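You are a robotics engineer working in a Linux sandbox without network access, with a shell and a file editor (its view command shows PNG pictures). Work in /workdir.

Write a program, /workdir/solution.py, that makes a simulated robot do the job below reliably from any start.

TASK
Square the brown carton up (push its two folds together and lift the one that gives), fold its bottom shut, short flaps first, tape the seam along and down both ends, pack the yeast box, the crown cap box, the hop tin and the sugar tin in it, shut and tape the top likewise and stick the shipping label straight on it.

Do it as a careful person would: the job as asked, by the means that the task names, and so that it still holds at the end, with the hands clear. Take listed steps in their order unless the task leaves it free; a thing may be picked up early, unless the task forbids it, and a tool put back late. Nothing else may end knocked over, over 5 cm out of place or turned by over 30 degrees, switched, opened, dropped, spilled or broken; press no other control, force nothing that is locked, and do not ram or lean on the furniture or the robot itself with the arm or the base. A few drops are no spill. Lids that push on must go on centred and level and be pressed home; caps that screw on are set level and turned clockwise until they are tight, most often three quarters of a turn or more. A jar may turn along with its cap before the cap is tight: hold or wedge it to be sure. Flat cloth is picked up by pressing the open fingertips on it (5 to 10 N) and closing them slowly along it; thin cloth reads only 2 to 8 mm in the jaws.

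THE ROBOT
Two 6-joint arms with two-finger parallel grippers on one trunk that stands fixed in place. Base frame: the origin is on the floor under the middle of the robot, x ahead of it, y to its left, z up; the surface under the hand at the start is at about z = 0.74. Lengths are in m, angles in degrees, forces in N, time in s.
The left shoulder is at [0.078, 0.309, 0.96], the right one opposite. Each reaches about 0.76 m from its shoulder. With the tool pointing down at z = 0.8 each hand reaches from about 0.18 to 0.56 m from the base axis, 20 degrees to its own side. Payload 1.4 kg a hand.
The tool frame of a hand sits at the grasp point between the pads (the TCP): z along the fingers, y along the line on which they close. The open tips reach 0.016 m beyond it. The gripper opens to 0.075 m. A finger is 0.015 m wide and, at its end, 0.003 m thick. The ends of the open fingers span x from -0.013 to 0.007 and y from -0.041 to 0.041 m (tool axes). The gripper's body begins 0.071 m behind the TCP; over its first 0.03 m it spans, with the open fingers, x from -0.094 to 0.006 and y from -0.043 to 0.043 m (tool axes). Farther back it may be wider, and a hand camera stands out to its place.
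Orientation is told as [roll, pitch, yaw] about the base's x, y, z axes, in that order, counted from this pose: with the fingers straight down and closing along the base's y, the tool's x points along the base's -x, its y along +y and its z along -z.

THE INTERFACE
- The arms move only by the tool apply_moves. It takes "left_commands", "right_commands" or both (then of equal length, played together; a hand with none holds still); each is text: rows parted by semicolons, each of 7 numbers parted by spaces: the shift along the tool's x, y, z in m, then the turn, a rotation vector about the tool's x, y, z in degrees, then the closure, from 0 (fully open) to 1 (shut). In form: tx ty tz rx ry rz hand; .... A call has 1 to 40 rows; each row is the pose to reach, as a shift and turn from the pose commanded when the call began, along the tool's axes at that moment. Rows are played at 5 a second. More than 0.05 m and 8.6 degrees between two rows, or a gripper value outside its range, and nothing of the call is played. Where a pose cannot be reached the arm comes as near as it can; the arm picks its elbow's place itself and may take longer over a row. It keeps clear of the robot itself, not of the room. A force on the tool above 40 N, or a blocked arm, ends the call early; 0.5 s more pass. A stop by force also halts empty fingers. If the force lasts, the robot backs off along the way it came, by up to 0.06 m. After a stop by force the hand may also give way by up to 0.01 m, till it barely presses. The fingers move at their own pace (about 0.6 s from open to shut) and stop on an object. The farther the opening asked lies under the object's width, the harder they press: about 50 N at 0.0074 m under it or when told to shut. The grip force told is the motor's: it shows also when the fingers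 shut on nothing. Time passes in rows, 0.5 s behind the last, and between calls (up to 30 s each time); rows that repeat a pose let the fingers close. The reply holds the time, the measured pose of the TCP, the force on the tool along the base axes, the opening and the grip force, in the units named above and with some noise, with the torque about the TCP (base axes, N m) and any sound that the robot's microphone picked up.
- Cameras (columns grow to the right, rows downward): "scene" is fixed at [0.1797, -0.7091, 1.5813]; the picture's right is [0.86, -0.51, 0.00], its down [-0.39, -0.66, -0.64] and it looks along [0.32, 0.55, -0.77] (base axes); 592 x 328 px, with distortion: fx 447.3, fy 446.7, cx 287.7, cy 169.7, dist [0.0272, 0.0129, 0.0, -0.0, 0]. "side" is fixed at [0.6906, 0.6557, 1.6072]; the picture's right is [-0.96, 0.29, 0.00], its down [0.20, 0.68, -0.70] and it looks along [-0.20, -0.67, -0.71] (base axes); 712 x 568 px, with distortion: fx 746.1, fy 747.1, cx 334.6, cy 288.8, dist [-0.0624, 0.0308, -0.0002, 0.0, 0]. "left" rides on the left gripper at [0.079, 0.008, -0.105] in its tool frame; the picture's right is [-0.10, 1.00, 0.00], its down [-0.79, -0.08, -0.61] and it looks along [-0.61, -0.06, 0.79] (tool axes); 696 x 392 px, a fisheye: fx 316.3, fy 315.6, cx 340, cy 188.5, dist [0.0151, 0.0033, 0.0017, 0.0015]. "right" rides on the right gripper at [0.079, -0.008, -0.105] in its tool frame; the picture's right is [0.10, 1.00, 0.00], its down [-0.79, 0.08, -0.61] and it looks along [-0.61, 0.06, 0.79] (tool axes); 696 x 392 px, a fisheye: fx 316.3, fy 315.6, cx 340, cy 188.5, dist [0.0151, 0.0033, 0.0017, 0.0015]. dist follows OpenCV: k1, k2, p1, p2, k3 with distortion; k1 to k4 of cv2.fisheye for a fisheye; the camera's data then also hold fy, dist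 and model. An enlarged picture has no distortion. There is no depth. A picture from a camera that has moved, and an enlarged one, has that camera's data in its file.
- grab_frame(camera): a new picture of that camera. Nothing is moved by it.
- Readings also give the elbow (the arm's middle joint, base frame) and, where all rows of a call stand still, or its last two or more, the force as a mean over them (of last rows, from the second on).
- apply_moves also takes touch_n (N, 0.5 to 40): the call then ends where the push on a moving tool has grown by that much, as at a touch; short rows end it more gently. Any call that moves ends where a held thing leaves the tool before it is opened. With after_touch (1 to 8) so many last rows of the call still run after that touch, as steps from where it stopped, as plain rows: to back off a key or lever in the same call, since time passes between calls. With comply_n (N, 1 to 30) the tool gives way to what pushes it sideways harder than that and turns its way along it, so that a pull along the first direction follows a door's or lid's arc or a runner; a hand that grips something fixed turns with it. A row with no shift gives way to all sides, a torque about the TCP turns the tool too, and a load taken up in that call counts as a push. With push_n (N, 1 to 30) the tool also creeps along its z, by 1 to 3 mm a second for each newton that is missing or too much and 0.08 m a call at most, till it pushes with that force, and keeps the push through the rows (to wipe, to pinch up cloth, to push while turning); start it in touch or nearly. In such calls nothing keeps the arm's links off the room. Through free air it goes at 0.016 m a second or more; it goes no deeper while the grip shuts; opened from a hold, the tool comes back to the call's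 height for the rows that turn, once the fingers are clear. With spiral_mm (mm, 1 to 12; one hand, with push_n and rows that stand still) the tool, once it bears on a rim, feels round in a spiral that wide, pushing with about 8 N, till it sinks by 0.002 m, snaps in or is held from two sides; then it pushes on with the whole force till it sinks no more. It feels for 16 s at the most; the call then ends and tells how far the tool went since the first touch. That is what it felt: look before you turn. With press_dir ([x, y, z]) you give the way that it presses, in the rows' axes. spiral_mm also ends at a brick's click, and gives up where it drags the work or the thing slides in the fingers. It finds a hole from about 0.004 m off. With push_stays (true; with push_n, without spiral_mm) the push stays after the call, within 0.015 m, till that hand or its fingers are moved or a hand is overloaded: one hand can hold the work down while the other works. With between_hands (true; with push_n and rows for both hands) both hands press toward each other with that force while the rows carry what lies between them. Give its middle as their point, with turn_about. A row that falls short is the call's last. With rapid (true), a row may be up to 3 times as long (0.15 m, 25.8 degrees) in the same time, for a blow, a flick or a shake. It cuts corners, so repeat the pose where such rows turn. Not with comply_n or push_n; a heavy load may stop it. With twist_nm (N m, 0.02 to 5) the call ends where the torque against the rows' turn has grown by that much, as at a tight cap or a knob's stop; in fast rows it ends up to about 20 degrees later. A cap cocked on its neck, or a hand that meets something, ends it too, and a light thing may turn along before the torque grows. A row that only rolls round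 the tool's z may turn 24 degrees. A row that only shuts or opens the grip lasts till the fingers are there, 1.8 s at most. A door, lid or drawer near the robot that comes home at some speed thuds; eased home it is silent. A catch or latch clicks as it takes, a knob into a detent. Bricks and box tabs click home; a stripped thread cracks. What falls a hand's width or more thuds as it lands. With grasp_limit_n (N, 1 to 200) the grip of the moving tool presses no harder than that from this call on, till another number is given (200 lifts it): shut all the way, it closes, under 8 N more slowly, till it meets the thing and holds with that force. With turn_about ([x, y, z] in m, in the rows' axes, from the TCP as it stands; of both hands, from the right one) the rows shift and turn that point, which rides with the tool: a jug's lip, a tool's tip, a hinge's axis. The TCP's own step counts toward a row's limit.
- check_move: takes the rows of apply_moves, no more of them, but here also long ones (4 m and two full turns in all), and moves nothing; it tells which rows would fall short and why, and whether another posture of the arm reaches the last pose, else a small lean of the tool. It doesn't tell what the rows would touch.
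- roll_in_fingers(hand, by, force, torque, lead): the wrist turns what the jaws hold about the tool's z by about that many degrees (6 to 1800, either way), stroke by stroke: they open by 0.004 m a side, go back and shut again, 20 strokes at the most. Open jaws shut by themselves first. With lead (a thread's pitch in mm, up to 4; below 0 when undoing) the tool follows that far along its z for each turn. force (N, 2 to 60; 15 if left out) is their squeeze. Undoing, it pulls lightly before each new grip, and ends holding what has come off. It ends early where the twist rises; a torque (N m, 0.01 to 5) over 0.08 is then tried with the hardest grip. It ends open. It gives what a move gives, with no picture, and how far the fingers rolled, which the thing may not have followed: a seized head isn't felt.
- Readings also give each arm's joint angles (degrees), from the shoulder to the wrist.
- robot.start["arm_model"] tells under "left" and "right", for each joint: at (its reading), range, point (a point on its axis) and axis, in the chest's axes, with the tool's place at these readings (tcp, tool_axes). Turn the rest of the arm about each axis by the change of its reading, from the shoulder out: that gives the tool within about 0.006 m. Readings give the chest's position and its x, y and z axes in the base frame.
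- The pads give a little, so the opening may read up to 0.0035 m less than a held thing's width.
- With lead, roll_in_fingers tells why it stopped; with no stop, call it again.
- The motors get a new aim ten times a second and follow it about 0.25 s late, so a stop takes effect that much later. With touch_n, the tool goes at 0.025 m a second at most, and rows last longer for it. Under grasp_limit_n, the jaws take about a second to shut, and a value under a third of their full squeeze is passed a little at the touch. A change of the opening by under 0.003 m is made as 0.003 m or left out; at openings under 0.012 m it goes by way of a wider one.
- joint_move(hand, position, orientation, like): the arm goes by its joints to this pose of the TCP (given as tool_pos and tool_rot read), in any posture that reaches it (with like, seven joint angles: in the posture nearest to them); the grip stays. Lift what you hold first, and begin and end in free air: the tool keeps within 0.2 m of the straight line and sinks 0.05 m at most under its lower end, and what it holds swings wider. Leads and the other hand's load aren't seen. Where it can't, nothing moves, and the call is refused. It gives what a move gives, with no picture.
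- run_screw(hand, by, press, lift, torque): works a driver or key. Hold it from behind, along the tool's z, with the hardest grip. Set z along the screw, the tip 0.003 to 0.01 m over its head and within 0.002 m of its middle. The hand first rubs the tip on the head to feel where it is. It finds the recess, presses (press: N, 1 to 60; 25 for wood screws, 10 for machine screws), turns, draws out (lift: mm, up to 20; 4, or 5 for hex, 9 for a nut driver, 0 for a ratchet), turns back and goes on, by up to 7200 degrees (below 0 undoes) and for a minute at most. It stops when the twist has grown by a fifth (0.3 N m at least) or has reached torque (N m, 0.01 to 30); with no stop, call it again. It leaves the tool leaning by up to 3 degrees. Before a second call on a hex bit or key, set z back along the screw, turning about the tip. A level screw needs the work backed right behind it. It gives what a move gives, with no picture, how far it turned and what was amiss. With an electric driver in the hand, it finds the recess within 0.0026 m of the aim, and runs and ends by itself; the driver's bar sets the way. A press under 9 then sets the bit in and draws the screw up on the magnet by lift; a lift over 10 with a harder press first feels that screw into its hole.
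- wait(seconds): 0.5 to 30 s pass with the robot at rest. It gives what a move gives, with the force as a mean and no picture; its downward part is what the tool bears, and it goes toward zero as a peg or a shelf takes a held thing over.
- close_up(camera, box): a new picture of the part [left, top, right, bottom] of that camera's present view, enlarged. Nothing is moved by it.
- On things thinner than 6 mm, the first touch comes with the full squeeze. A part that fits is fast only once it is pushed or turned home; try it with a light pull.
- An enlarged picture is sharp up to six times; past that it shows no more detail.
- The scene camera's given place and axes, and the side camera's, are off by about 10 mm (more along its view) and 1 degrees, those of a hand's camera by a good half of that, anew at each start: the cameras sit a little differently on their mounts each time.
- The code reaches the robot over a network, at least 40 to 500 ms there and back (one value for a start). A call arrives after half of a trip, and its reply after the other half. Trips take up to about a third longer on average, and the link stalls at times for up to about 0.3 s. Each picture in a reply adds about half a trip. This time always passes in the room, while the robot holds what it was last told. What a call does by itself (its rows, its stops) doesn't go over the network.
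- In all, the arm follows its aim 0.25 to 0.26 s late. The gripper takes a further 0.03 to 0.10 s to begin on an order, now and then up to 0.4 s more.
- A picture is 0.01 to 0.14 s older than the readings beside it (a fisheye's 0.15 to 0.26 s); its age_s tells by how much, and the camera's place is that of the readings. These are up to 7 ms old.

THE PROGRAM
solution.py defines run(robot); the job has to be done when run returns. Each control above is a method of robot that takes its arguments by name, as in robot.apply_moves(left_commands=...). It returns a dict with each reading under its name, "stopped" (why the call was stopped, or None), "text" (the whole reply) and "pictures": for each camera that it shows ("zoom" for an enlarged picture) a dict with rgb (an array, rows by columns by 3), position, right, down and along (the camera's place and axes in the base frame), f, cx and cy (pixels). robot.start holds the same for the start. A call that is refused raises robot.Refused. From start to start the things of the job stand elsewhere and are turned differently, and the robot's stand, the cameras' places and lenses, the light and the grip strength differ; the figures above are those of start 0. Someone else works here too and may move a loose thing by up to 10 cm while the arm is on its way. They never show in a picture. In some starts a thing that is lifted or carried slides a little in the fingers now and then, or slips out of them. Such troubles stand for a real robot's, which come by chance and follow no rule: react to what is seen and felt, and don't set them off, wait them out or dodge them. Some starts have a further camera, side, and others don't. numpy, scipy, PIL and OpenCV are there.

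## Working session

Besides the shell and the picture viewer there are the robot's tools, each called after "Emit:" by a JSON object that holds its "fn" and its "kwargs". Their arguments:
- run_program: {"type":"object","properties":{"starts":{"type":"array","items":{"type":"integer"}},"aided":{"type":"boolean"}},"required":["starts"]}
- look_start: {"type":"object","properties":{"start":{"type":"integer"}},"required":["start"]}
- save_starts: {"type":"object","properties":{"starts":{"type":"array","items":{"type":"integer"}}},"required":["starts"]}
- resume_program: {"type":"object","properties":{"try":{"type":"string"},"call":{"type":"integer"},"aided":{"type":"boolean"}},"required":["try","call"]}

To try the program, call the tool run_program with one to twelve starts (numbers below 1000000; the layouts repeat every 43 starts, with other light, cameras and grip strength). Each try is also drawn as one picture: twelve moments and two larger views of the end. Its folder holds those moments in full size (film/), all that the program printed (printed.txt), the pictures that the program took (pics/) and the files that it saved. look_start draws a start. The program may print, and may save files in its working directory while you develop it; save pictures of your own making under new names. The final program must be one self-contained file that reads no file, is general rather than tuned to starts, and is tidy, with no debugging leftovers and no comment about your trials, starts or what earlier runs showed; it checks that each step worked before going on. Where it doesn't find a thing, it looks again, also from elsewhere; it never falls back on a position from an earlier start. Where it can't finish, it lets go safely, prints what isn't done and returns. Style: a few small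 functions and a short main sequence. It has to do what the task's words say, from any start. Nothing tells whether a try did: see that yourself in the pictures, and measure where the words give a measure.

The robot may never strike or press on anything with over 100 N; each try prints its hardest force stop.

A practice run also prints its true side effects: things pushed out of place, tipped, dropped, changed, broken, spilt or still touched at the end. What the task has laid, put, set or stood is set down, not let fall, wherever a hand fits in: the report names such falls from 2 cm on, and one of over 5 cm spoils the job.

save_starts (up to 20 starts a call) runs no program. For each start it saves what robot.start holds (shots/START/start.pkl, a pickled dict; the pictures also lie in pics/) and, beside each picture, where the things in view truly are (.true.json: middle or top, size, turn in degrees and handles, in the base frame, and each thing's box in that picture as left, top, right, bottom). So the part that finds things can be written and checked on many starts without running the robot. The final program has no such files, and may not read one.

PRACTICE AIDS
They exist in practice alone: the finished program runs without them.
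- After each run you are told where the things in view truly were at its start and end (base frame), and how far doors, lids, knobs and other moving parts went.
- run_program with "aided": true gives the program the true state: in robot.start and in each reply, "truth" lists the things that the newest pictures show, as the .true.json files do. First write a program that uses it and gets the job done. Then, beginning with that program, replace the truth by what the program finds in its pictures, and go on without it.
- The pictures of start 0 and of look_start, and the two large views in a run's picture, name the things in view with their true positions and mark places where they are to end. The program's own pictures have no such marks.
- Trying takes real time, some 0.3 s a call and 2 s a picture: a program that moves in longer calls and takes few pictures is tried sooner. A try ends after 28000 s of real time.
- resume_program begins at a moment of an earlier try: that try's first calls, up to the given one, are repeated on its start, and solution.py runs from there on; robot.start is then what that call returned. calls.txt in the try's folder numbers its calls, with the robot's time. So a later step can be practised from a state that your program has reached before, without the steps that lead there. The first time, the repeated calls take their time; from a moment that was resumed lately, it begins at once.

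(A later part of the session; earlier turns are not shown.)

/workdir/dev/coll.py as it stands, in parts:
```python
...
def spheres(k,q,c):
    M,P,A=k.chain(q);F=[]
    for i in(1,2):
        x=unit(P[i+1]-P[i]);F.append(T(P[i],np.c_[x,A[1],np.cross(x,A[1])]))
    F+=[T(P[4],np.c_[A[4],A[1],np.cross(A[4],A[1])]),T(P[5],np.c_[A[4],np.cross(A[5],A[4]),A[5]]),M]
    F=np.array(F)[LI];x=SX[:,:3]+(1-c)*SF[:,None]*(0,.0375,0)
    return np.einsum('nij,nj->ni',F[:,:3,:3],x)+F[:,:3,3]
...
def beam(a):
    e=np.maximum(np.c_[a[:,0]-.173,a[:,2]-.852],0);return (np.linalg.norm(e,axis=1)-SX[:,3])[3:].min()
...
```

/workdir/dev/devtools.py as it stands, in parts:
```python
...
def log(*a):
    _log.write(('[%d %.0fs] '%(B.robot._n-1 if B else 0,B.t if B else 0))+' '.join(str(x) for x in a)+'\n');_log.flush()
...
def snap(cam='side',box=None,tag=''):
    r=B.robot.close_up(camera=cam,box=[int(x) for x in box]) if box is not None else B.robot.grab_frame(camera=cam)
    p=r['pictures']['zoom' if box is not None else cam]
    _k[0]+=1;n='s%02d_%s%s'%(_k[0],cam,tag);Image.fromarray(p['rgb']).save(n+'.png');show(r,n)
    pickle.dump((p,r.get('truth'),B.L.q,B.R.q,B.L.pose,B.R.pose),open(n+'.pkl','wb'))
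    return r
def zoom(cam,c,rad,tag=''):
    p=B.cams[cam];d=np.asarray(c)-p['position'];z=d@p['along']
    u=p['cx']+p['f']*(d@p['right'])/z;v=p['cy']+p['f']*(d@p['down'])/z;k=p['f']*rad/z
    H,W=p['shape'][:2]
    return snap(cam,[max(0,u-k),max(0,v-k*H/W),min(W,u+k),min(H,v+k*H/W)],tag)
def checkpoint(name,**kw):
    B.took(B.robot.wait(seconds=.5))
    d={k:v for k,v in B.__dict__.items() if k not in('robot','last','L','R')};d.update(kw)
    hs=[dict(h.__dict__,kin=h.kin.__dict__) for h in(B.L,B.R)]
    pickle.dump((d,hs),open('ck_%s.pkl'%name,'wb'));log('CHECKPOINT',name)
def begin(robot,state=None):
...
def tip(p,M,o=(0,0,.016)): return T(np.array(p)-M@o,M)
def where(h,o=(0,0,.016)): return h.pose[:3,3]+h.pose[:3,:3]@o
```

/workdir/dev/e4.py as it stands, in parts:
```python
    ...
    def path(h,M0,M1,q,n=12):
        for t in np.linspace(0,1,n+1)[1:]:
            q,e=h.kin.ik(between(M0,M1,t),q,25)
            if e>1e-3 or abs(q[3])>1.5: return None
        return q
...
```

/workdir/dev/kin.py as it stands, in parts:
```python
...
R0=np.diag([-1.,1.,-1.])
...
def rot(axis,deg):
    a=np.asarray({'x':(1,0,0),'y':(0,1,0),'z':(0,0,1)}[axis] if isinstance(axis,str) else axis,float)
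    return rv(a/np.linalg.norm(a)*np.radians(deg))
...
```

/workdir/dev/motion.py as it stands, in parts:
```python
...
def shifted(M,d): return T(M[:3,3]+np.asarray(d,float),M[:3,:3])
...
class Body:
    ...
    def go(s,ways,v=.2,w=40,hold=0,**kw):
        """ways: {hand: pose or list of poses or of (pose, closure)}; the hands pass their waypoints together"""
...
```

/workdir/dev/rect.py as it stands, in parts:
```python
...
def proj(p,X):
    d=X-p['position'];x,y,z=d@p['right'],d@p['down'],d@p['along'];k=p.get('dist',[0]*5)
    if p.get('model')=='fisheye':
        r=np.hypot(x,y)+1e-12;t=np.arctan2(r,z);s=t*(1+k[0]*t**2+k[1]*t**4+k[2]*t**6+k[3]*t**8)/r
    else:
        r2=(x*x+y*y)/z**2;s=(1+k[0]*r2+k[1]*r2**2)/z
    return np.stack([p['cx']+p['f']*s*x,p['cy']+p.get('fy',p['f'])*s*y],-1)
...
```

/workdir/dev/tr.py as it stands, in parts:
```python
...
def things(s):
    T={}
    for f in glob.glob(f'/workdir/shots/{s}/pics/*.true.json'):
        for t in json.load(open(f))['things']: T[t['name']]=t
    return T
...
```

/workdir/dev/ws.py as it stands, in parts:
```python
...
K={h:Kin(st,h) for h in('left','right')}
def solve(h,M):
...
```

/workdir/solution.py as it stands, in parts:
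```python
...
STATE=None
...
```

```bash
cd /workdir; cat dev/devtools.py dev/mk.py dev/dry.py; cat last.sh mont.py
```

```text
import pickle,base64,zlib,time
from PIL import Image
np.set_printoptions(precision=3,suppress=True,linewidth=200)
_log=open('log.txt','a');B=None;_t0=time.time()
def log(*a):
    _log.write(('[%d %.0fs] '%(B.robot._n-1 if B else 0,B.t if B else 0))+' '.join(str(x) for x in a)+'\n');_log.flush()
def extra(r):
    return [l for l in r['text'].split('\n') if not re.match(r'(time_s|stops so far|left_|right_|chest|(left|right) joints allow|truth)',l)]
def truth(r): return {t['name']:t for t in r.get('truth',[])}
def show(r,tag=''):
    o=[]
    for n,t in truth(r).items():
        if 'now' in t and (abs(t['now'])>1 or 'wall' in n): o.append('%s %.1f'%(''.join(w[0] for w in n.split()[2:])+('' if 'wall' in n else ''),t['now']))
        elif n in SHOW: o.append('%s %s y%s t%s'%(n,t['centre'],t['yaw'],t['tilt']))
    log('  ',tag,'; '.join(sorted(o)))
_k=[0];SHOW=["brown carton"]
def snap(cam='side',box=None,tag=''):
    r=B.robot.close_up(camera=cam,box=[int(x) for x in box]) if box is not None else B.robot.grab_frame(camera=cam)
    p=r['pictures']['zoom' if box is not None else cam]
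    _k[0]+=1;n='s%02d_%s%s'%(_k[0],cam,tag);Image.fromarray(p['rgb']).save(n+'.png');show(r,n)
    pickle.dump((p,r.get('truth'),B.L.q,B.R.q,B.L.pose,B.R.pose),open(n+'.pkl','wb'))
    return r
def zoom(cam,c,rad,tag=''):
    p=B.cams[cam];d=np.asarray(c)-p['position'];z=d@p['along']
    u=p['cx']+p['f']*(d@p['right'])/z;v=p['cy']+p['f']*(d@p['down'])/z;k=p['f']*rad/z
    H,W=p['shape'][:2]
    return snap(cam,[max(0,u-k),max(0,v-k*H/W),min(W,u+k),min(H,v+k*H/W)],tag)
def checkpoint(name,**kw):
    B.took(B.robot.wait(seconds=.5))
    d={k:v for k,v in B.__dict__.items() if k not in('robot','last','L','R')};d.update(kw)
    hs=[dict(h.__dict__,kin=h.kin.__dict__) for h in(B.L,B.R)]
    pickle.dump((d,hs),open('ck_%s.pkl'%name,'wb'));log('CHECKPOINT',name)
def begin(robot,state=None):
    global B
    if state is None:
        B=Body(robot);B.cams={k:dict({a:b for a,b in p.items() if a!='rgb'},shape=p['rgb'].shape) for k,p in robot.start['pictures'].items()}
    else:
        d,hs=pickle.loads(zlib.decompress(base64.b64decode(state)))
        B=Body.__new__(Body);B.__dict__.update(d);B.robot=robot
        for n,x in zip('LR',hs):
            h=Hand.__new__(Hand);h.__dict__.update(x);h.kin=Kin.__new__(Kin);h.kin.__dict__.update(x['kin']);setattr(B,n,h)
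    return B
CAM={'left':(np.array([.079,.008,-.105]),np.array([[-.10,1,0],[-.79,-.08,-.61],[-.61,-.06,.79]]).T),'right':(np.array([.079,-.008,-.105]),np.array([[.10,1,0],[-.79,.08,-.61],[-.61,.06,.79]]).T)}
def proj(p,X):
    d=np.atleast_2d(X)-p['position'];x,y,z=d@p['right'],d@p['down'],d@p['along'];k=p.get('dist',[0]*5)
    if p.get('model')=='fisheye':
        r=np.hypot(x,y)+1e-12;t=np.arctan2(r,z);s=t*(1+k[0]*t**2+k[1]*t**4+k[2]*t**6+k[3]*t**8)/r
    else:
        r2=(x*x+y*y)/z**2;s=(1+k[0]*r2+k[1]*r2**2)/z
    return np.c_[p['cx']+p['f']*s*x,p['cy']+p.get('fy',p['f'])*s*y]
def hzoom(h,c,rad,tag=''):
    p=snap(h.name)['pictures'][h.name];u,v=proj(p,c)[0];k=p['f']*rad/np.linalg.norm(np.array(c)-p['position']);H,W=p['rgb'].shape[:2]
    return snap(h.name,[max(0,u-k),max(0,v-k*H/W),min(W,u+k),min(H,v+k*H/W)],'z'+tag)
def tip(p,M,o=(0,0,.016)): return T(np.array(p)-M@o,M)
def where(h,o=(0,0,.016)): return h.pose[:3,3]+h.pose[:3,:3]@o
import sys,base64,zlib
src=''.join(open('/workdir/dev/'+f).read()+'\n' for f in ('kin.py','motion.py','devtools.py'))
st='None'
if len(sys.argv)>2: st=repr(base64.b64encode(zlib.compress(open(sys.argv[2],'rb').read())).decode())
src+='STATE=%s\n'%st+open(sys.argv[1]).read()
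compile(src,'s','exec');open('/workdir/solution.py','w').write(src)
"""kinematic dry run of /workdir/solution.py: python3 dry.py START"""
import sys,pickle,os,numpy as np,io
import coll
os.makedirs('/tmp/dry',exist_ok=True);os.chdir('/tmp/dry');open('log.txt','w').close()
ns={};exec(compile(open('/workdir/solution.py').read(),'sol','exec'),ns)
st=pickle.load(open(f'/workdir/shots/{sys.argv[1]}/start.pkl','rb'))
class Fake:
    class Refused(Exception): pass
    def __init__(s): s.start=st;s._n=1;s.t=0;s.m=None
    def init(s):
        if s.m is None:
            B=ns['B'];s.m={h.name:[h.kin,h.q.copy(),h.cmd.copy(),0] for h in(B.L,B.R)}
    def reply(s):
        s.init();s._n+=1;r=dict(text='',stopped=None,time_s=s.t,pictures={},truth=[])
        for n,(k,q,c,g) in s.m.items():
            M=k.fk(q);r.update({n+'_tool_pos':M[:3,3],n+'_tool_rot':ns['to_rpy'](M[:3,:3]),n+'_joint angles':np.insert(np.degrees(q),2,0),n+'_contact_force':[0,0,0],n+'_ft_torque':[0,0,0],n+'_finger_gap':.075*(1-g),n+'_grip_force':0})
        return r
    def apply_moves(s,**kw):
        s.init()
        Q={n:[(s.m[n][1],s.m[n][3])] for n in s.m}
        for n in s.m:
            if n+'_commands' not in kw: continue
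            k,q,c,g=s.m[n];worst=(0,)
            rows=[np.array(x.split(),float) for x in kw[n+'_commands'].split(';')]
            for i,x in enumerate(rows):
                M=c@ns['T'](x[:3],ns['rv'](np.radians(x[3:6])));q,e=k.ik(M,q);Q[n].append((q,x[6]))
                if e>worst[0]: worst=(e,i+1,len(rows),np.degrees(q).round(),M[:3,3])
            if worst[0]>.002: print('call',s._n,n,'SHORT',*worst)
            s.m[n]=[k,q,M,x[6]]
        W={}
        for i in range(1,len(rows)+1):
            P={n:coll.spheres(s.m[n][0],*Q[n][min(i,len(Q[n])-1)]) for n in Q}
            g,ij=coll.arms(P['left'],P['right'])
            for k,v in [('arms',(round(g,3),i,tuple(map(int,ij))))]+[(n+' '+f.__name__,(round(f(P[n]),3),i)) for n in P for f in(coll.beam,coll.table) if len(Q[n])>1]: W[k]=min(W.get(k,v),v)
        W={k:tuple(float(x) if isinstance(x,float) else x for x in v) for k,v in W.items() if v[0]<(.02 if k=='arms' else .012)}
        if W: print('call',s._n,'NEAR',W)
        s.t+=len(rows)/5+.7;return s.reply()
    def wait(s,seconds): s.t+=seconds;return s.reply()
    def joint_move(s,hand,position,orientation,like=None):
        s.init();k,q,c,g=s.m[hand];M=ns['T'](position,ns['rpy'](orientation))
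        q,e=k.ik(M,q if like is None else np.radians(like)[ns['J']],200)
        if e>.002: print('call',s._n,hand,'JUMP SHORT',e)
        s.m[hand]=[k,q,M,g];s.t+=2;return s.reply()
    def grab_frame(s,camera):
        r=s.reply();r['pictures']={camera:st['pictures'][camera]};return r
    def close_up(s,camera,box):
        r=s.reply();r['pictures']={'zoom':st['pictures'][camera]};return r
f=Fake();ns['run'](f);print('dry ok: %d calls, %.0f s'%(f._n-1,f.t))
#!/bin/bash
# usage: last.sh cols width [glob] : montage of the newest run's snaps
d=$(ls -dt /workdir/runs/*/ | head -1); rm -f /workdir/m.png
python3 /workdir/mont.py ${1:-3} ${2:-500} $(ls $d${3:-s[0-9]*}.png); echo $d
import sys
from PIL import Image,ImageDraw
def mont(files,cols=3,w=600,out='/workdir/m.png',label=True):
    ims=[Image.open(f).convert('RGB') for f in files]
    ims=[i.resize((int(i.width*k),int(i.height*k)),Image.LANCZOS) for i in ims for k in [min(w/i.width,.8*w/i.height)]]
    hs=[max(i.height for i in ims[a:a+cols]) for a in range(0,len(ims),cols)]
    W=Image.new('RGB',(w*cols,sum(hs)))
    for k,(i,f) in enumerate(zip(ims,files)):
        if label: ImageDraw.Draw(i).text((3,3),f.split('/')[-1],fill='yellow')
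        W.paste(i,((k%cols)*w,sum(hs[:k//cols])))
    W.save(out)
if __name__=='__main__':
    mont(sys.argv[3:],int(sys.argv[1]),int(sys.argv[2]))
```

```bash
cd /workdir; cat dev/e4.py; cat dev/e5.py; cat dev/coll.py dev/ws.py dev/tr.py
```

```text
def run(robot):
    B=begin(robot,STATE);L,R=B.L,B.R
    rng=np.random.default_rng(1);out=[]
    def rows(h,Ms,c):
        inv=np.linalg.inv(h.cmd)
        return ';'.join(' '.join('%.5f'%v for v in (*(inv@M)[:3,3],*np.degrees(logr((inv@M)[:3,:3])),c)) for M in Ms)
    def path(h,M0,M1,q,n=12):
        for t in np.linspace(0,1,n+1)[1:]:
            q,e=h.kin.ik(between(M0,M1,t),q,25)
            if e>1e-3 or abs(q[3])>1.5: return None
        return q
    def rand(side):
        return rot('z',rng.uniform(-60,20)*side)@rot((np.cos(a:=rng.uniform(0,6.3)),np.sin(a),0),rng.uniform(0,75))@rot('z',rng.uniform(-100,100))@R0
    while len(out)<420:
        c=np.array([rng.uniform(.28,.48),rng.uniform(-.12,.12),rng.uniform(.76,.98)])
        a,b,sg=(L,R,1) if rng.random()<.5 else (R,L,-1)
        if len(out)<320:
            MA=T(c,rand(sg));qa=path(a,a.cmd,MA,a.q)
            Rb=rand(-sg);M1=T(c+rng.normal(0,.05,3)+(0,0,.03),Rb)
            M0=shifted(M1,(rng.uniform(-.1,.05),-sg*.25,rng.uniform(-.05,.1)))
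        else:
            MA=a.cmd;qa=a.q
            Rb=rot('z',rng.uniform(-60,60))@rot('y',-rng.uniform(20,95))@rot('z',rng.uniform(-100,100))@R0
            M0=T((.48,rng.uniform(-.15,.1)*sg,.92),Rb);M1=shifted(M0,(-rng.uniform(.1,.3),0,-rng.uniform(0,.18)))
        if qa is None: continue
        qb=path(b,b.cmd,M0,b.q)
        if qb is None or path(b,M0,M1,qb,6) is None: continue
        ca,cb=rng.choice([0,1.]),rng.choice([0,1.])
        Ms=[between(M0,M1,t) for t in np.linspace(0,1,30)]
        try: r=robot.check_move(**{a.name+'_commands':rows(a,[a.cmd]+[MA]*30,ca),b.name+'_commands':rows(b,[M0]+Ms,cb)})
        except robot.Refused as e: r={'text':'REFUSED '+str(e)}
        out.append((a.name,qa,ca,b.name,qb,cb,Ms,r['text']))
        if len(out)<4: log(r.keys(),r['text'])
    pickle.dump(out,open('coll.pkl','wb'))
def gun(p,phi,psi=0):
    c,s=np.cos(np.radians(phi)),np.sin(np.radians(phi))
    return T(p,rot('z',psi)@np.array([(0,-c,-s),(0,-s,c),(-1,0,0)]).T)
GRIP=T((-.2,.029,-.004),rot('y',-35)@R0)
def run(robot):
    B=begin(robot,STATE);L,R=B.L,B.R;SHOW.append('red tape gun')
    G0=T((.399,-.448,.769),rot('z',5))@T((.141,-.046,0),np.eye(3));H=G0@GRIP
    B.go({R:[(shifted(H,(0,0,.1)),.2),(shifted(H,(0,0,.03)),.2)]})
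    B.go({R:H},v=.08,hold=1);snap('right')
    B.go({R:(None,1)},hold=3)
    B.go({R:shifted(H,(0,0,.12))},v=.08,hold=3);snap('right');snap('side')
    checkpoint('a')
    B.go({R:[gun((.45,-.36,.88),50,50)@GRIP,gun((.45,-.22,.82),65,0)@GRIP]},hold=2);snap('right');zoom('side',(.42,-.18,.85),.25)
    checkpoint('b')
import pickle,numpy as np
from kin import *
LI,SX,SF,SM,BEAM=pickle.load(open('/workdir/dev/spheres.pkl','rb'))
def spheres(k,q,c):
    M,P,A=k.chain(q);F=[]
    for i in(1,2):
        x=unit(P[i+1]-P[i]);F.append(T(P[i],np.c_[x,A[1],np.cross(x,A[1])]))
    F+=[T(P[4],np.c_[A[4],A[1],np.cross(A[4],A[1])]),T(P[5],np.c_[A[4],np.cross(A[5],A[4]),A[5]]),M]
    F=np.array(F)[LI];x=SX[:,:3]+(1-c)*SF[:,None]*(0,.0375,0)
    return np.einsum('nij,nj->ni',F[:,:3,:3],x)+F[:,:3,3]
def arms(a,b):
    g=np.linalg.norm(a[:,None]-b[None],axis=2)-SX[:,3][:,None]-SX[:,3]-SM
    return g.min(),np.unravel_index(g.argmin(),g.shape)
def beam(a):
    e=np.maximum(np.c_[a[:,0]-.173,a[:,2]-.852],0);return (np.linalg.norm(e,axis=1)-SX[:,3])[3:].min()
def table(a): return (a[:,2]-SX[:,3]-.74)[:20].min()
import pickle,sys,numpy as np
from kin import *
st=pickle.load(open('/workdir/shots/5/start.pkl','rb'))
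K={h:Kin(st,h) for h in('left','right')}
def solve(h,M):
    k=K[h];best=None
    b=k.pt[0];w=M[:3,3]-M[:3,:3]@(0.044,0,.2);a=np.arctan2(w[1]-b[1],w[0]-b[0])
    for j6 in(-90,0,90):
      for j4 in(-50,40):
        q,e=k.ik(M,np.r_[a,np.radians([30,110,j4,90,j6])],30)
        if best is None or e<best[1]: best=(q,e)
        if e<1e-3: return best
    return best
def tip(p,M,o=(0,0,.016)): return T(np.array(p)-M@o,M)
if __name__=='__main__':
  print(np.degrees(K['right'].lim).round().tolist(),K['right'].pt.round(3).tolist())
  for h in('right','left'):
    for x,y in((.25,-.1),(.3,-.1),(.35,-.1),(.25,0),(.3,0),(.35,0),(.3,-.2),(.35,-.2)):
        s=''
        for yaw in range(-90,91,10):
            els=[el for el in(20,25,30,35,40,50) if solve(h,tip((x,y,.74),rot('z',yaw)@rot('y',el-90)@rot('z',90 if h=='right' else -90)@R0,(0,.04 if h=='right' else -.04,.016)))[1]<1e-3]
            s+=' %3s'%(min(els) if els else '.')
        print(h[0],x,'%5.2f'%y,s)
  print('           ',' '.join('%3d'%a for a in range(-90,91,10)))
import json,glob,numpy as np
def things(s):
    T={}
    for f in glob.glob(f'/workdir/shots/{s}/pics/*.true.json'):
        for t in json.load(open(f))['things']: T[t['name']]=t
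    return T
def cframe(T):
    i=T['brown carton inside'];a=np.radians(i['yaw']+90);X=np.array([np.cos(a),np.sin(a)]);Y=np.array([-X[1],X[0]])
    return np.array(i['top'][:2])+.045*X+.12*Y,X,Y
if __name__=='__main__':
  for s in range(43):
    T=things(s);A,X,Y=cframe(T);o=[]
    for n in('yeast box','crown cap box','hop tin','sugar tin'):
        t=T[n];a=np.radians(t['yaw']);u=np.array([np.cos(a),np.sin(a)]);v=np.array([-u[1],u[0]])
        g=np.linspace(-.5,.5,9);P=np.array([t['centre'][:2]+i*u*t['size'][0]+j*v*t['size'][1] for i in g for j in g if 'box' in n or i*i+j*j<=.251])
        x,y=(P-A)@X,(P-A)@Y
        if (abs(x)<.055).any(): o.append(y[abs(x)<.055].min())
    print(s,'%.0f'%(1000*min(o+[.3])),end='; ')
```

View /workdir/start0/pics/000_side.png

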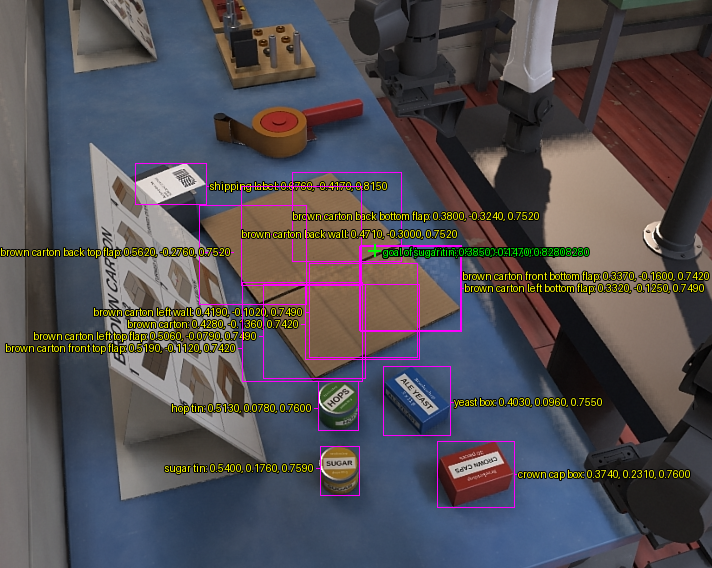

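View /workdir/start0/pics/000_scene.png

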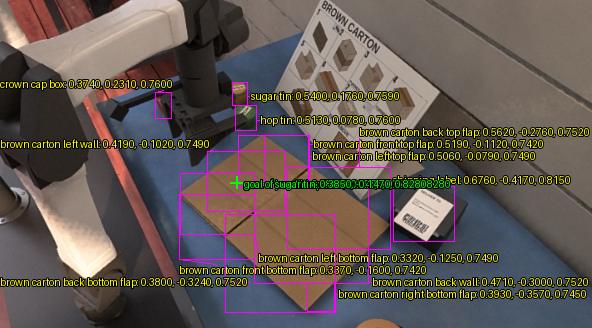

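```bash
cd /workdir; cat dev/e3.py; ls runs/023_start12 runs/021_start5; cut -c1-220 runs/021_start5/log.txt | head -30; python3 - <<'E'
import sys; sys.path.insert(0,'dev')
from tr import *
for n,t in things(12).items(): print(n,{k:v for k,v in t.items() if k not in('name','box')})
E
```

```text
def run(robot):
    B=begin(robot,STATE);L,R=B.L,B.R
    def Mr(el,yaw=0): return rot('z',yaw)@rot('y',el-90)@rot('z',90)@R0@rot('y',-20)
    o=(0,.022,.016);el=60;cx,cy=.48,.075
    y=cy-.145;e=cx-.1355;ML=rot('y',-8)@rot('x',-18)@rot('z',-90)@R0;pl=np.array((cx+.02,cy-.06,0))
    B.go({R:(tip((e-.02,y,.79),Mr(el),o),.5),L:(tip(pl+(0,0,.8),ML),1)})
    B.go({R:tip((e-.015,y,.732),Mr(el),o),L:tip(pl+(0,0,.742),ML)},v=.06,hold=1)
    z=where(R,o)[2]+.001;log('z',z)
    B.go({R:tip((e-.012,y,z),Mr(el),o),L:loaded(L,L.pose,(0,0,-12))},v=.1)
    B.go({R:loaded(R,tip((e+.002,y,z),Mr(el),o),(4,0,0))},v=.03,hold=1)
    checkpoint('c')
    p=snap('right')['pictures']['right'];u,v=proj(p,where(R,o))[0]
    box=[u-140,v-80,u+100,v+80];snap('right',box)
    x0=where(R,o)[0];log('x0',x0)
    def arc(a,f):
        c,s=np.cos(np.radians(a)),np.sin(np.radians(a))
        return loaded(R,tip((x0+.088*(1-c),y,z+.088*s),Mr(el),o),3*np.array((c,0,-s))+f*np.array((s,0,c)))
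    a0=0
    for a1 in(5,10,20,40,60):
        B.go({R:[arc(a,2) for a in np.arange(a0+5,a1+1,5)]},v=.04,hold=1);snap('right',box);a0=a1
    checkpoint('d')
    B.go({R:shifted(R.pose,(-.06,0,.02))},v=.1);zoom('side',(cx,-.1,.8),.2)
runs/021_start5:
calls.txt
ck_c.pkl
ck_d.pkl
film
film.png
log.txt
pics
printed.txt
s01_right.pkl
s01_right.png
s02_right.pkl
s02_right.png
s03_right.pkl
s03_right.png
s04_right.pkl
s04_right.png
s05_right.pkl
s05_right.png
s06_right.pkl
s06_right.png
s07_right.pkl
s07_right.png
s08_right.pkl
s08_right.png
s09_side.pkl
s09_side.png
solution.py

runs/023_start12:
calls.txt
ck_c.pkl
ck_d.pkl
film
film.png
log.txt
pics
printed.txt
s01_right.pkl
s01_right.png
s02_right.pkl
s02_right.png
s03_right.pkl
s03_right.png
s04_right.pkl
s04_right.png
s05_right.pkl
s05_right.png
s06_right.pkl
s06_right.png
s07_right.pkl
s07_right.png
s08_side.pkl
s08_side.png
solution.py
[1 4s] play 18  r [ 0.328 -0.165  0.817] err [-1.  0.  1.] 0.5deg F [1.2 1.  0.7] gap 0.0381 q [ 46  10 146  -2 114 -49] l [ 0.473 -0.127  0.814] err [-1.  0.  1.] 0.2deg F [-5.   6.1  0. ] gap 0.0 q [45 55 69 16 87 -3]
[2 6s] play 7  r [ 0.334 -0.165  0.761] err [-1.  0.  3.] 0.4deg F [-3.1 -1.   7.3] gap 0.0378 q [ 45  25 148 -19 114 -50] l [ 0.477 -0.131  0.763] err [ 3. -5. 13.] 1.1deg F [-1.   2.2  3.1] gap 0.0 q [45 61 70  8 87 -3
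[2 6s] z 0.7363750424178529
[3 8s] play 5  r [ 0.339 -0.165  0.763] err [0. 0. 0.] 0.0deg F [ 0.5 -0.6  0. ] gap 0.0381 q [ 44  25 147 -19 114 -51] l [ 0.482 -0.136  0.768] err [0. 0. 0.] 0.0deg F [ 0.8 -0.5 -0.8] gap 0.0 q [45 61 70  6 87 -3] stop
[4 11s] play 8  r [ 0.372 -0.159  0.774] err [-5. -3. -3.] 1.2deg F [-1.6 -1.2  0.2] gap 0.0381 q [ 41  26 144 -21 114 -54]
[5 12s] CHECKPOINT c
[6 12s]    s01_right bbf -1.1; brown carton [0.501, -0.02, 0.743] y-89.0 t1; bw 177.9; lw 2.1; rw 2.1
[7 12s]    s02_right bbf -1.1; brown carton [0.501, -0.02, 0.743] y-89.0 t1; bw 177.9; lw 2.1; rw 2.1
[7 12s] x0 0.36477950414679433
[8 14s] play 5  r [ 0.38  -0.159  0.777] err [0. 0. 0.] 0.0deg F [-0.7  0.7 -2.7] gap 0.0381 q [ 40  26 142 -20 113 -56] right hand out of reach, approached as far as the arm can: row 3 (row 3: the arm would meet the oth
[9 14s]    s03_right bbf -2.5; brown carton [0.508, -0.019, 0.743] y-89.0 t1; bw 178.0; lw 2.0; rw 2.0
[10 16s] play 5  r [ 0.38  -0.159  0.777] err [0. 0. 0.] 0.0deg F [-3.  -0.4  0.4] gap 0.0381 q [ 40  26 142 -20 113 -56] right hand out of reach, approached as far as the arm can: row 1 (row 1: the arm would meet the ot
[11 16s]    s04_right bbf -2.6; brown carton [0.508, -0.019, 0.743] y-89.0 t1; bw 178.0; lw 2.0; rw 2.0
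[12 18s] play 7  r [ 0.38  -0.159  0.777] err [0. 0. 0.] 0.0deg F [-1.5  0.2 -1.5] gap 0.0381 q [ 40  26 142 -20 113 -56] right hand out of reach, approached as far as the arm can: row 1 (row 1: the arm would meet the ot
[13 18s]    s05_right bbf -2.6; brown carton [0.508, -0.019, 0.743] y-89.0 t1; bw 178.0; lw 2.0; rw 2.0
[14 19s] play 10  r [ 0.38  -0.159  0.777] err [0. 0. 0.] 0.0deg F [-1.8  0.2 -1.8] gap 0.0381 q [ 40  26 142 -20 113 -56] right hand out of reach, approached as far as the arm can: row 1 (row 1: the arm would meet the o
[15 19s]    s06_right bbf -2.6; brown carton [0.508, -0.019, 0.743] y-89.0 t1; bw 178.0; lw 2.0; rw 2.0
[16 20s] play 13  r [ 0.38  -0.159  0.777] err [0. 0. 0.] 0.0deg F [-1.6 -0.1 -2.1] gap 0.0381 q [ 40  26 142 -20 113 -56] right hand out of reach, approached as far as the arm can: row 1 (row 1: the arm would meet the o
[17 20s]    s07_right bbf -2.6; brown carton [0.508, -0.019, 0.743] y-89.0 t1; bw 178.0; lw 2.0; rw 2.0
[18 22s] play 15  r [ 0.38  -0.159  0.777] err [0. 0. 0.] 0.0deg F [-1.4  0.5 -2. ] gap 0.0381 q [ 40  26 142 -20 113 -56] right hand out of reach, approached as far as the arm can: row 1 (row 1: the arm would meet the o
[19 22s]    s08_right bbf -2.6; brown carton [0.508, -0.019, 0.743] y-89.0 t1; bw 178.0; lw 2.0; rw 2.0
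[20 24s] CHECKPOINT d
[21 25s] play 4  r [ 0.331 -0.155  0.803] err [10.  4.  5.] 2.0deg F [ 1.4 -1.8 -1.2] gap 0.0381 q [ 49  15 150 -16 118 -48]
[22 25s]    s09_side brown carton [0.508, -0.019, 0.742] y-89.0 t0; bw 178.0; lw 2.0; rw 2.0
brown carton {'centre': [0.48, 0.075, 0.742], 'size': [0.24, 0.101, 0.004], 'yaw': -90.0, 'tilt': 0, 'foot_top_z': [0.74, 0.743]}
yeast box {'centre': [0.378, 0.305, 0.755], 'size': [0.085, 0.05, 0.03], 'yaw': -171.0, 'tilt': 0, 'foot_top_z': [0.74, 0.77]}
brown carton inside {'top': [0.435, 0.075, 0.828], 'size': [0.228, 0.158], 'yaw': -90.0}
crown cap box {'centre': [0.385, 0.469, 0.76], 'size': [0.08, 0.052, 0.04], 'yaw': -155.0, 'tilt': 0, 'foot_top_z': [0.74, 0.78]}
hop tin {'centre': [0.682, 0.282, 0.76], 'size': [0.054, 0.054, 0.04], 'yaw': -85.0, 'tilt': 0, 'foot_top_z': [0.74, 0.78]}
sugar tin {'centre': [0.568, 0.294, 0.759], 'size': [0.05, 0.05, 0.038], 'yaw': 86.0, 'tilt': 0, 'foot_top_z': [0.74, 0.778]}
shipping label {'centre': [0.665, -0.28, 0.815], 'size': [0.076, 0.114, 0.0], 'yaw': -90.0, 'tilt': 0, 'foot_top_z': [0.814, 0.816]}
brown carton back bottom flap {'centre': [0.386, -0.095, 0.752], 'handles': [[0.351, -0.134, 0.752]], 'moves': 'turns', 'axis': [0.0, -1.0, 0.0], 'pivot': [0.429, -0.095, 0.752], 'now': 0.0, 'shut_open': [90.0, 0.0]}
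brown carton right bottom flap {'centre': [0.39, -0.13, 0.745], 'handles': [[0.355, -0.103, 0.744]], 'moves': 'turns', 'axis': [0.0, 1.0, -0.03], 'pivot': [0.433, -0.13, 0.745], 'now': -0.0, 'shut_open': [90.0, 0.0]}
brown carton front bottom flap {'centre': [0.386, 0.075, 0.742], 'handles': [[0.351, 0.114, 0.742]], 'moves': 'turns', 'axis': [0.0, 1.0, 0.0], 'pivot': [0.429, 0.075, 0.742], 'now': 0.0, 'shut_open': [90.0, 0.0]}
brown carton left bottom flap {'centre': [0.39, 0.11, 0.749], 'handles': [[0.355, 0.083, 0.75]], 'moves': 'turns', 'axis': [0.0, -1.0, 0.03], 'pivot': [0.433, 0.11, 0.749], 'now': 0.0, 'shut_open': [90.0, 0.0]}
brown carton back wall {'centre': [0.48, -0.095, 0.752], 'moves': 'turns', 'axis': [-1.0, 0.0, 0.0], 'pivot': [0.48, -0.215, 0.75], 'now': 178.0, 'shut_open': [90.0, 0.0]}
brown carton left wall {'centre': [0.48, 0.11, 0.749], 'moves': 'turns', 'axis': [-1.0, 0.0, 0.0], 'pivot': [0.48, 0.025, 0.75], 'now': 2.0, 'shut_open': [90.0, 0.0]}
brown carton right wall {'centre': [0.48, -0.13, 0.745], 'moves': 'turns', 'axis': [-1.0, 0.0, 0.0], 'pivot': [0.48, -0.045, 0.743], 'now': 2.0, 'shut_open': [90.0, 0.0]}
brown carton back top flap {'centre': [0.574, -0.095, 0.752], 'handles': [[0.609, -0.095, 0.752]], 'moves': 'turns', 'axis': [0.0, 1.0, 0.0], 'pivot': [0.531, -0.095, 0.752], 'now': 0.0, 'shut_open': [90.0, 0.0]}
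brown carton left top flap {'centre': [0.57, 0.11, 0.749], 'handles': [[0.605, 0.11, 0.749]], 'moves': 'turns', 'axis': [0.0, 1.0, -0.03], 'pivot': [0.527, 0.11, 0.749], 'now': 0.0, 'shut_open': [90.0, 0.0]}
```

```bash
cd /workdir/dev; cat > e6.py <<'E'
def run(robot):
    B=begin(robot,STATE);L,R=B.L,B.R
    def Mr(el,yaw=0): return rot('z',yaw)@rot('y',el-90)@rot('z',90)@R0
    o=(0,.022,.016);el=55;cx,cy=.48,.075
    y=cy-.145;e=cx-.1355;xf=cx+.1355
    B.go({R:(tip((e-.02,y,.78),Mr(el),o),.5)})
    B.go({R:tip((e-.015,y,.725),Mr(el),o)},v=.06,touch_n=8)
    z=where(R,o)[2]+.002;log('z',z)
    B.go({R:tip((e-.012,y,z+.002),Mr(el),o)},v=.1)
    B.go({R:tip((e+.012,y,z),Mr(el),o)},v=.03,hold=1)
    p=snap('right')['pictures']['right'];u,v=proj(p,where(R,o))[0]
    box=[u-140,v-80,u+100,v+80];snap('right',box)
    checkpoint('a')
    x0=e+.012
    def arc(a,f,d=0):
        c,s=np.cos(np.radians(a)),np.sin(np.radians(a))
        return tip((x0+.268*(1-c)+f+d*np.cos(np.radians(el)),y,z+.268*s-d*np.sin(np.radians(el))),Mr(el),o)
    a0=0
    for a1 in(6,20,40,55):
        B.go({R:[arc(a,.012*min(1,a/6)+.0002*a) for a in np.linspace(a0,a1,6)[1:]]},v=.04 if a1<10 else .12);snap('right',box);a0=a1
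    zoom('side',(cx,0,.85),.25)
    checkpoint('b')
    B.go({R:arc(55,.023,.035)},v=.05);snap('right',box)
    B.go({R:[(shifted(R.cmd,R.cmd[:3,1]*.018),1)]},v=.03,hold=3);snap('right',box);zoom('side',(cx,0,.85),.25)
    checkpoint('c')
E
python3 mk.py e6.py; python3 dry.py 12
```

```text
dry ok: 23 calls, 19 s
```

Emit:
{"fn": "run_program", "kwargs": {"starts": [12], "aided": true}}

```text
start 12: the program ran to its end; ended at 29 s after 23 calls; force stops 0; side effects: none; picture: runs/024_start12/film.png
truly, at the start (base frame, m): brown carton middle [0.48, 0.075, 0.742], turned -90.0 degrees; yeast box middle [0.378, 0.305, 0.755], turned -171.0 degrees; brown carton inside top [0.435, 0.075, 0.828], turned -90.0 degrees; crown cap box middle [0.385, 0.469, 0.76], turned -155.0 degrees; hop tin middle [0.682, 0.282, 0.76], turned -85.0 degrees; sugar tin middle [0.568, 0.294, 0.759], turned 86.0 degrees; shipping label middle [0.665, -0.28, 0.815], turned -90.0 degrees; brown carton back bottom flap middle [0.386, -0.095, 0.752], turned to 0.0 degrees (shut 90.0, open 0.0); brown carton right bottom flap middle [0.39, -0.13, 0.745], turned to -0.0 degrees (shut 90.0, open 0.0); brown carton front bottom flap middle [0.386, 0.075, 0.742], turned to 0.0 degrees (shut 90.0, open 0.0); brown carton left bottom flap middle [0.39, 0.11, 0.749], turned to 0.0 degrees (shut 90.0, open 0.0); brown carton back wall middle [0.48, -0.095, 0.752], turned to 178.0 degrees (shut 90.0, open 0.0); brown carton left wall middle [0.48, 0.11, 0.749], turned to 2.0 degrees (shut 90.0, open 0.0); brown carton right wall middle [0.48, -0.13, 0.745], turned to 2.0 degrees (shut 90.0, open 0.0); brown carton back top flap middle [0.574, -0.095, 0.752], turned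 to 0.0 degrees (shut 90.0, open 0.0); brown carton left top flap middle [0.57, 0.11, 0.749], turned to 0.0 degrees (shut 90.0, open 0.0)
truly, at the end (base frame, m): brown carton middle [0.497, 0.077, 0.742], turned -85.0 degrees; yeast box middle [0.378, 0.305, 0.755], turned -171.0 degrees; brown carton inside top [0.452, 0.073, 0.829], turned -85.0 degrees; crown cap box middle [0.385, 0.469, 0.76], turned -155.0 degrees; hop tin middle [0.682, 0.282, 0.76], turned -85.0 degrees; sugar tin middle [0.568, 0.294, 0.759], turned 86.0 degrees; shipping label middle [0.665, -0.28, 0.815], turned -90.0 degrees; brown carton back wall middle [0.51, -0.092, 0.752], turned to 178.0 degrees (shut 90.0, open 0.0); brown carton right wall middle [0.513, -0.128, 0.745], turned to 2.0 degrees (shut 90.0, open 0.0); brown carton back top flap middle [0.604, -0.085, 0.752], turned to 0.0 degrees (shut 90.0, open 0.0); brown carton back bottom flap middle [0.417, -0.1, 0.752], turned to -0.8 degrees (shut 90.0, open 0.0); brown carton right top flap middle [0.603, -0.12, 0.745], turned to 0.2 degrees (shut 90.0, open 0.0); brown carton right bottom flap middle [0.423, -0.134, 0.745], turned to -0.0 degrees (shut 90.0, open 0.0); brown carton front top flap middle [0.59, 0.085, 0.742], turned to 0.3 degrees (shut 90.0, open 0.0); brown carton left wall middle [0.494, 0.112, 0.749], turned to 2.0 degrees (shut 90.0, open 0.0); brown carton front bottom flap middle [0.403, 0.07, 0.742], turned to -0.0 degrees (shut 90.0, open 0.0)
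truly, parts that move: brown carton back bottom flap turns from 90 (shut) to 0 (open) degrees: 0 at the start, -0.8 to 0 on the way, -0.8 at the end; brown carton right bottom flap turns from 90 (shut) to 0 (open) degrees: -0 at the start, -0 to -0 on the way, -0 at the end; brown carton front bottom flap turns from 90 (shut) to 0 (open) degrees: 0 at the start, 0 to 0 on the way, -0 at the end; brown carton left bottom flap turns from 90 (shut) to 0 (open) degrees: 0 at the start, 0 to 0.1 on the way, 0.1 at the end; brown carton back wall turns from 90 (shut) to 0 (open) degrees: 178 at the start, 178 to 178 on the way, 178 at the end; brown carton left wall turns from 90 (shut) to 0 (open) degrees: 2 at the start, 2 to 2 on the way, 2 at the end; brown carton right wall turns from 90 (shut) to 0 (open) degrees: 2 at the start, 2 to 2 on the way, 2 at the end; brown carton back top flap turns from 90 (shut) to 0 (open) degrees: 0 at the start, 0 to 0 on the way, 0 at the end
```

```bash
cd /workdir; d=$(./last.sh 4 380); cut -c1-200 $d/log.txt
```

```text
[1 3s] play 12  r [ 0.334 -0.067  0.807] err [1. 2. 1.] 0.5deg F [1.  1.  3.3] gap 0.0381 q [ 57  25 126   7 119 -38]
[2 6s] play 5 {'touch_n': 8} r [ 0.338 -0.07   0.767] err [ 0. -1. -1.] 0.3deg F [-0.4  0.5  0.9] gap 0.0381 q [ 56  33 127  -2 119 -39] stopped in row 5 (right hand): the force on the tool changed by
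[2 6s] z 0.7430443275842287
[3 7s] play 1  r [ 0.34  -0.072  0.767] err [-2. -2. -4.] 0.3deg F [-1.2 -2.  -1.3] gap 0.0381 q [ 56  33 127  -1 119 -40]
[4 9s] play 6  r [ 0.363 -0.071  0.768] err [-2. -1. -1.] 0.3deg F [-0.3  0.7 -0.7] gap 0.0381 q [ 53  34 124  -2 117 -43]
[5 9s]    s01_right brown carton [0.488, 0.076, 0.742] y-87.0 t0; bw 178.0; lw 2.0; rw 2.0
[6 9s]    s02_right brown carton [0.488, 0.076, 0.742] y-87.0 t0; bw 178.0; lw 2.0; rw 2.0
[7 11s] CHECKPOINT a
[8 13s] play 5  r [ 0.378 -0.072  0.792] err [-3. -2. -5.] 0.4deg F [-0.1  0.1 -3.7] gap 0.0381 q [ 51  31 121   4 116 -45]
[9 13s]    s03_right brown carton [0.497, 0.077, 0.742] y-85.0 t0; bw 178.0; lw 2.0; rw 2.0
[10 15s] play 5  r [ 0.396 -0.07   0.856] err [-2. -1. -5.] 0.4deg F [-1.  -1.7 -1.1] gap 0.0381 q [ 49  24 114  18 116 -47]
[11 15s]    s04_right brown carton [0.497, 0.077, 0.742] y-85.0 t0; bw 178.0; lw 2.0; rw 2.0
[12 18s] play 5  r [ 0.448 -0.07   0.942] err [ 0. -1.  1.] 0.7deg F [-6.4 -4.7 -1.7] gap 0.0381 q [ 43  23  95  35 113 -52]
[13 18s]    s05_right brown carton [0.497, 0.077, 0.742] y-85.0 t0; bw 178.0; lw 2.0; rw 2.0
[14 20s] play 5  r [ 0.501 -0.07   0.99 ] err [-2. -1.  1.] 0.5deg F [-3.  -3.1 -1.7] gap 0.0381 q [ 38  30  74  47 111 -57]
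[15 20s]    s06_right brown carton [0.497, 0.077, 0.742] y-85.0 t0; bw 178.0; lw 2.0; rw 2.0
[16 20s]    s07_side brown carton [0.497, 0.077, 0.742] y-85.0 t0; bw 178.0; lw 2.0; rw 2.0
[17 23s] CHECKPOINT b
[18 24s] play 4  r [ 0.52  -0.072  0.959] err [-3. -2. -1.] 0.5deg F [-3.5 -2.2 -0.3] gap 0.0381 q [ 37  34  74  43 110 -58]
[19 24s]    s08_right brown carton [0.497, 0.077, 0.742] y-85.0 t0; bw 178.0; lw 2.0; rw 2.0
[20 27s] play 6  r [ 0.508 -0.07   0.944] err [ 0.  0. -6.] 0.8deg F [4.7 3.3 0.6] gap 0.0 q [ 38  33  79  40 111 -58]
[21 27s]    s09_right brown carton [0.497, 0.077, 0.742] y-85.0 t0; bw 178.0; lw 2.0; rw 2.0
[22 27s]    s10_side brown carton [0.497, 0.077, 0.742] y-85.0 t0; bw 178.0; lw 2.0; rw 2.0
[23 29s] CHECKPOINT c
```

View /workdir/m.png

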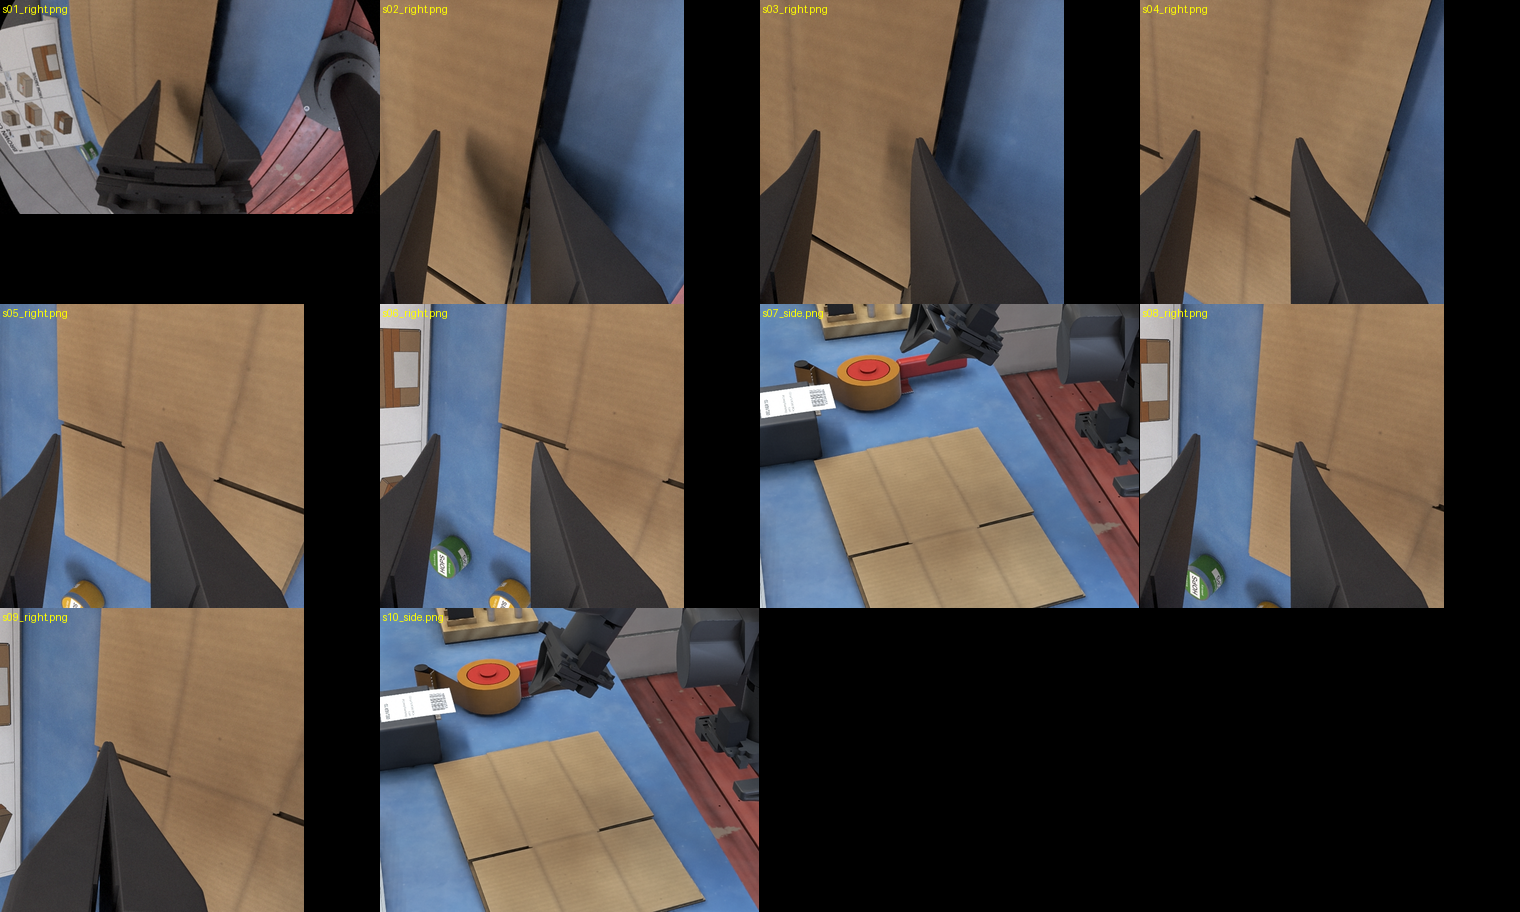

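```bash
cd /workdir/dev; cat > w2.py <<'E'
from ws import *
import coll
for h in('right',):
  for sg in(90,-90):
    print(sg,'        ',' '.join('%3d'%a for a in range(-30,151,15)))
    for x,y in((.3,-.1),(.4,-.1),(.5,-.1),(.3,0),(.4,0),(.5,0),(.3,.1),(.4,.1),(.5,.1),(.4,-.2),(.5,-.2),(.6,-.2)):
        s=''
        for yaw in range(-30,151,15):
            best='.'
            for el in(15,20,25,30,35,40,45,50):
                q,e=solve(h,tip((x,y,.741),rot('z',yaw)@rot('y',el-90)@rot('z',sg)@R0,(0,.04*np.sign(sg),.016)))
                if e<1e-3:
                    P=coll.spheres(K[h],q,0)
                    if coll.beam(P)>.005 : best=el;break
            s+=' %3s'%best
        print(h[0],x,'%5.2f'%y,s)
E
time python3 w2.py
```

```text
90          -30 -15   0  15  30  45  60  75  90 105 120 135 150
r 0.3 -0.10   40  45  45  45  45  45  50   .   .   .   .  15  25
r 0.4 -0.10   15  20  30  30  35  30  25  15   .   .   .   .   .
r 0.5 -0.10   15  15  15  15  20  15  15   .   .   .   .   .   .
r 0.3  0.00   40  45  45  50  45  45  50  35   .   .   .   .   .
r 0.4  0.00   15  15  25  30  30  30  25  15   .   .   .   .   .
r 0.5  0.00   15  15  15  15  15  15  15  15   .   .   .   .   .
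r 0.3  0.10   45  45  45  50  45  45  50  35  30  15   .   .   .
r 0.4  0.10    .  15  25  30  30  30  20  15  15   .   .   .   .
r 0.5  0.10    .  15  15  15  15  15  15  15  15   .   .   .   .
r 0.4 -0.20   15  25  30  35  35  30   .   .   .  15   .  35  45
r 0.5 -0.20   15  15  15  20  20  20  15   .   .   .   .   .   .
r 0.6 -0.20   15  15  15  15  15  15  15   .   .   .   .   .   .
-90          -30 -15   0  15  30  45  60  75  90 105 120 135 150
r 0.3 -0.10    .   .   .  45  40  40  40  25  15  15  15  20  30
r 0.4 -0.10    .   .  30  30  30  20  15  15  15  15  25  40  50
r 0.5 -0.10    .  15  15  20  15  15  15  15  15  35   .   .   .
r 0.3  0.00    .   .   .   .  40  40  40  25  15  15  15  20  35
r 0.4  0.00    .   .   .  30  25  20  15  15  15  15  20  45   .
r 0.5  0.00    .  15  15  15  15  15  15  15  15   .   .   .   .
r 0.3  0.10    .   .   .   .  40  40  40  25  15  15  15  15  50
r 0.4  0.10    .   .   .  25  20  15  15  15  15  15  15   .   .
r 0.5  0.10    .   .  15  15  15  15  15  15  15   .   .   .   .
r 0.4 -0.20    .  35  35  35  30  20  15  15  15  20  35  45  50
r 0.5 -0.20   15  20  20  20  15  15  15  15  15  40   .   .   .
r 0.6 -0.20   15  15  15  15  15  15  15  15   .   .   .   .   .
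real	0m31.718s
user	0m31.824s
sys	0m0.047s
```

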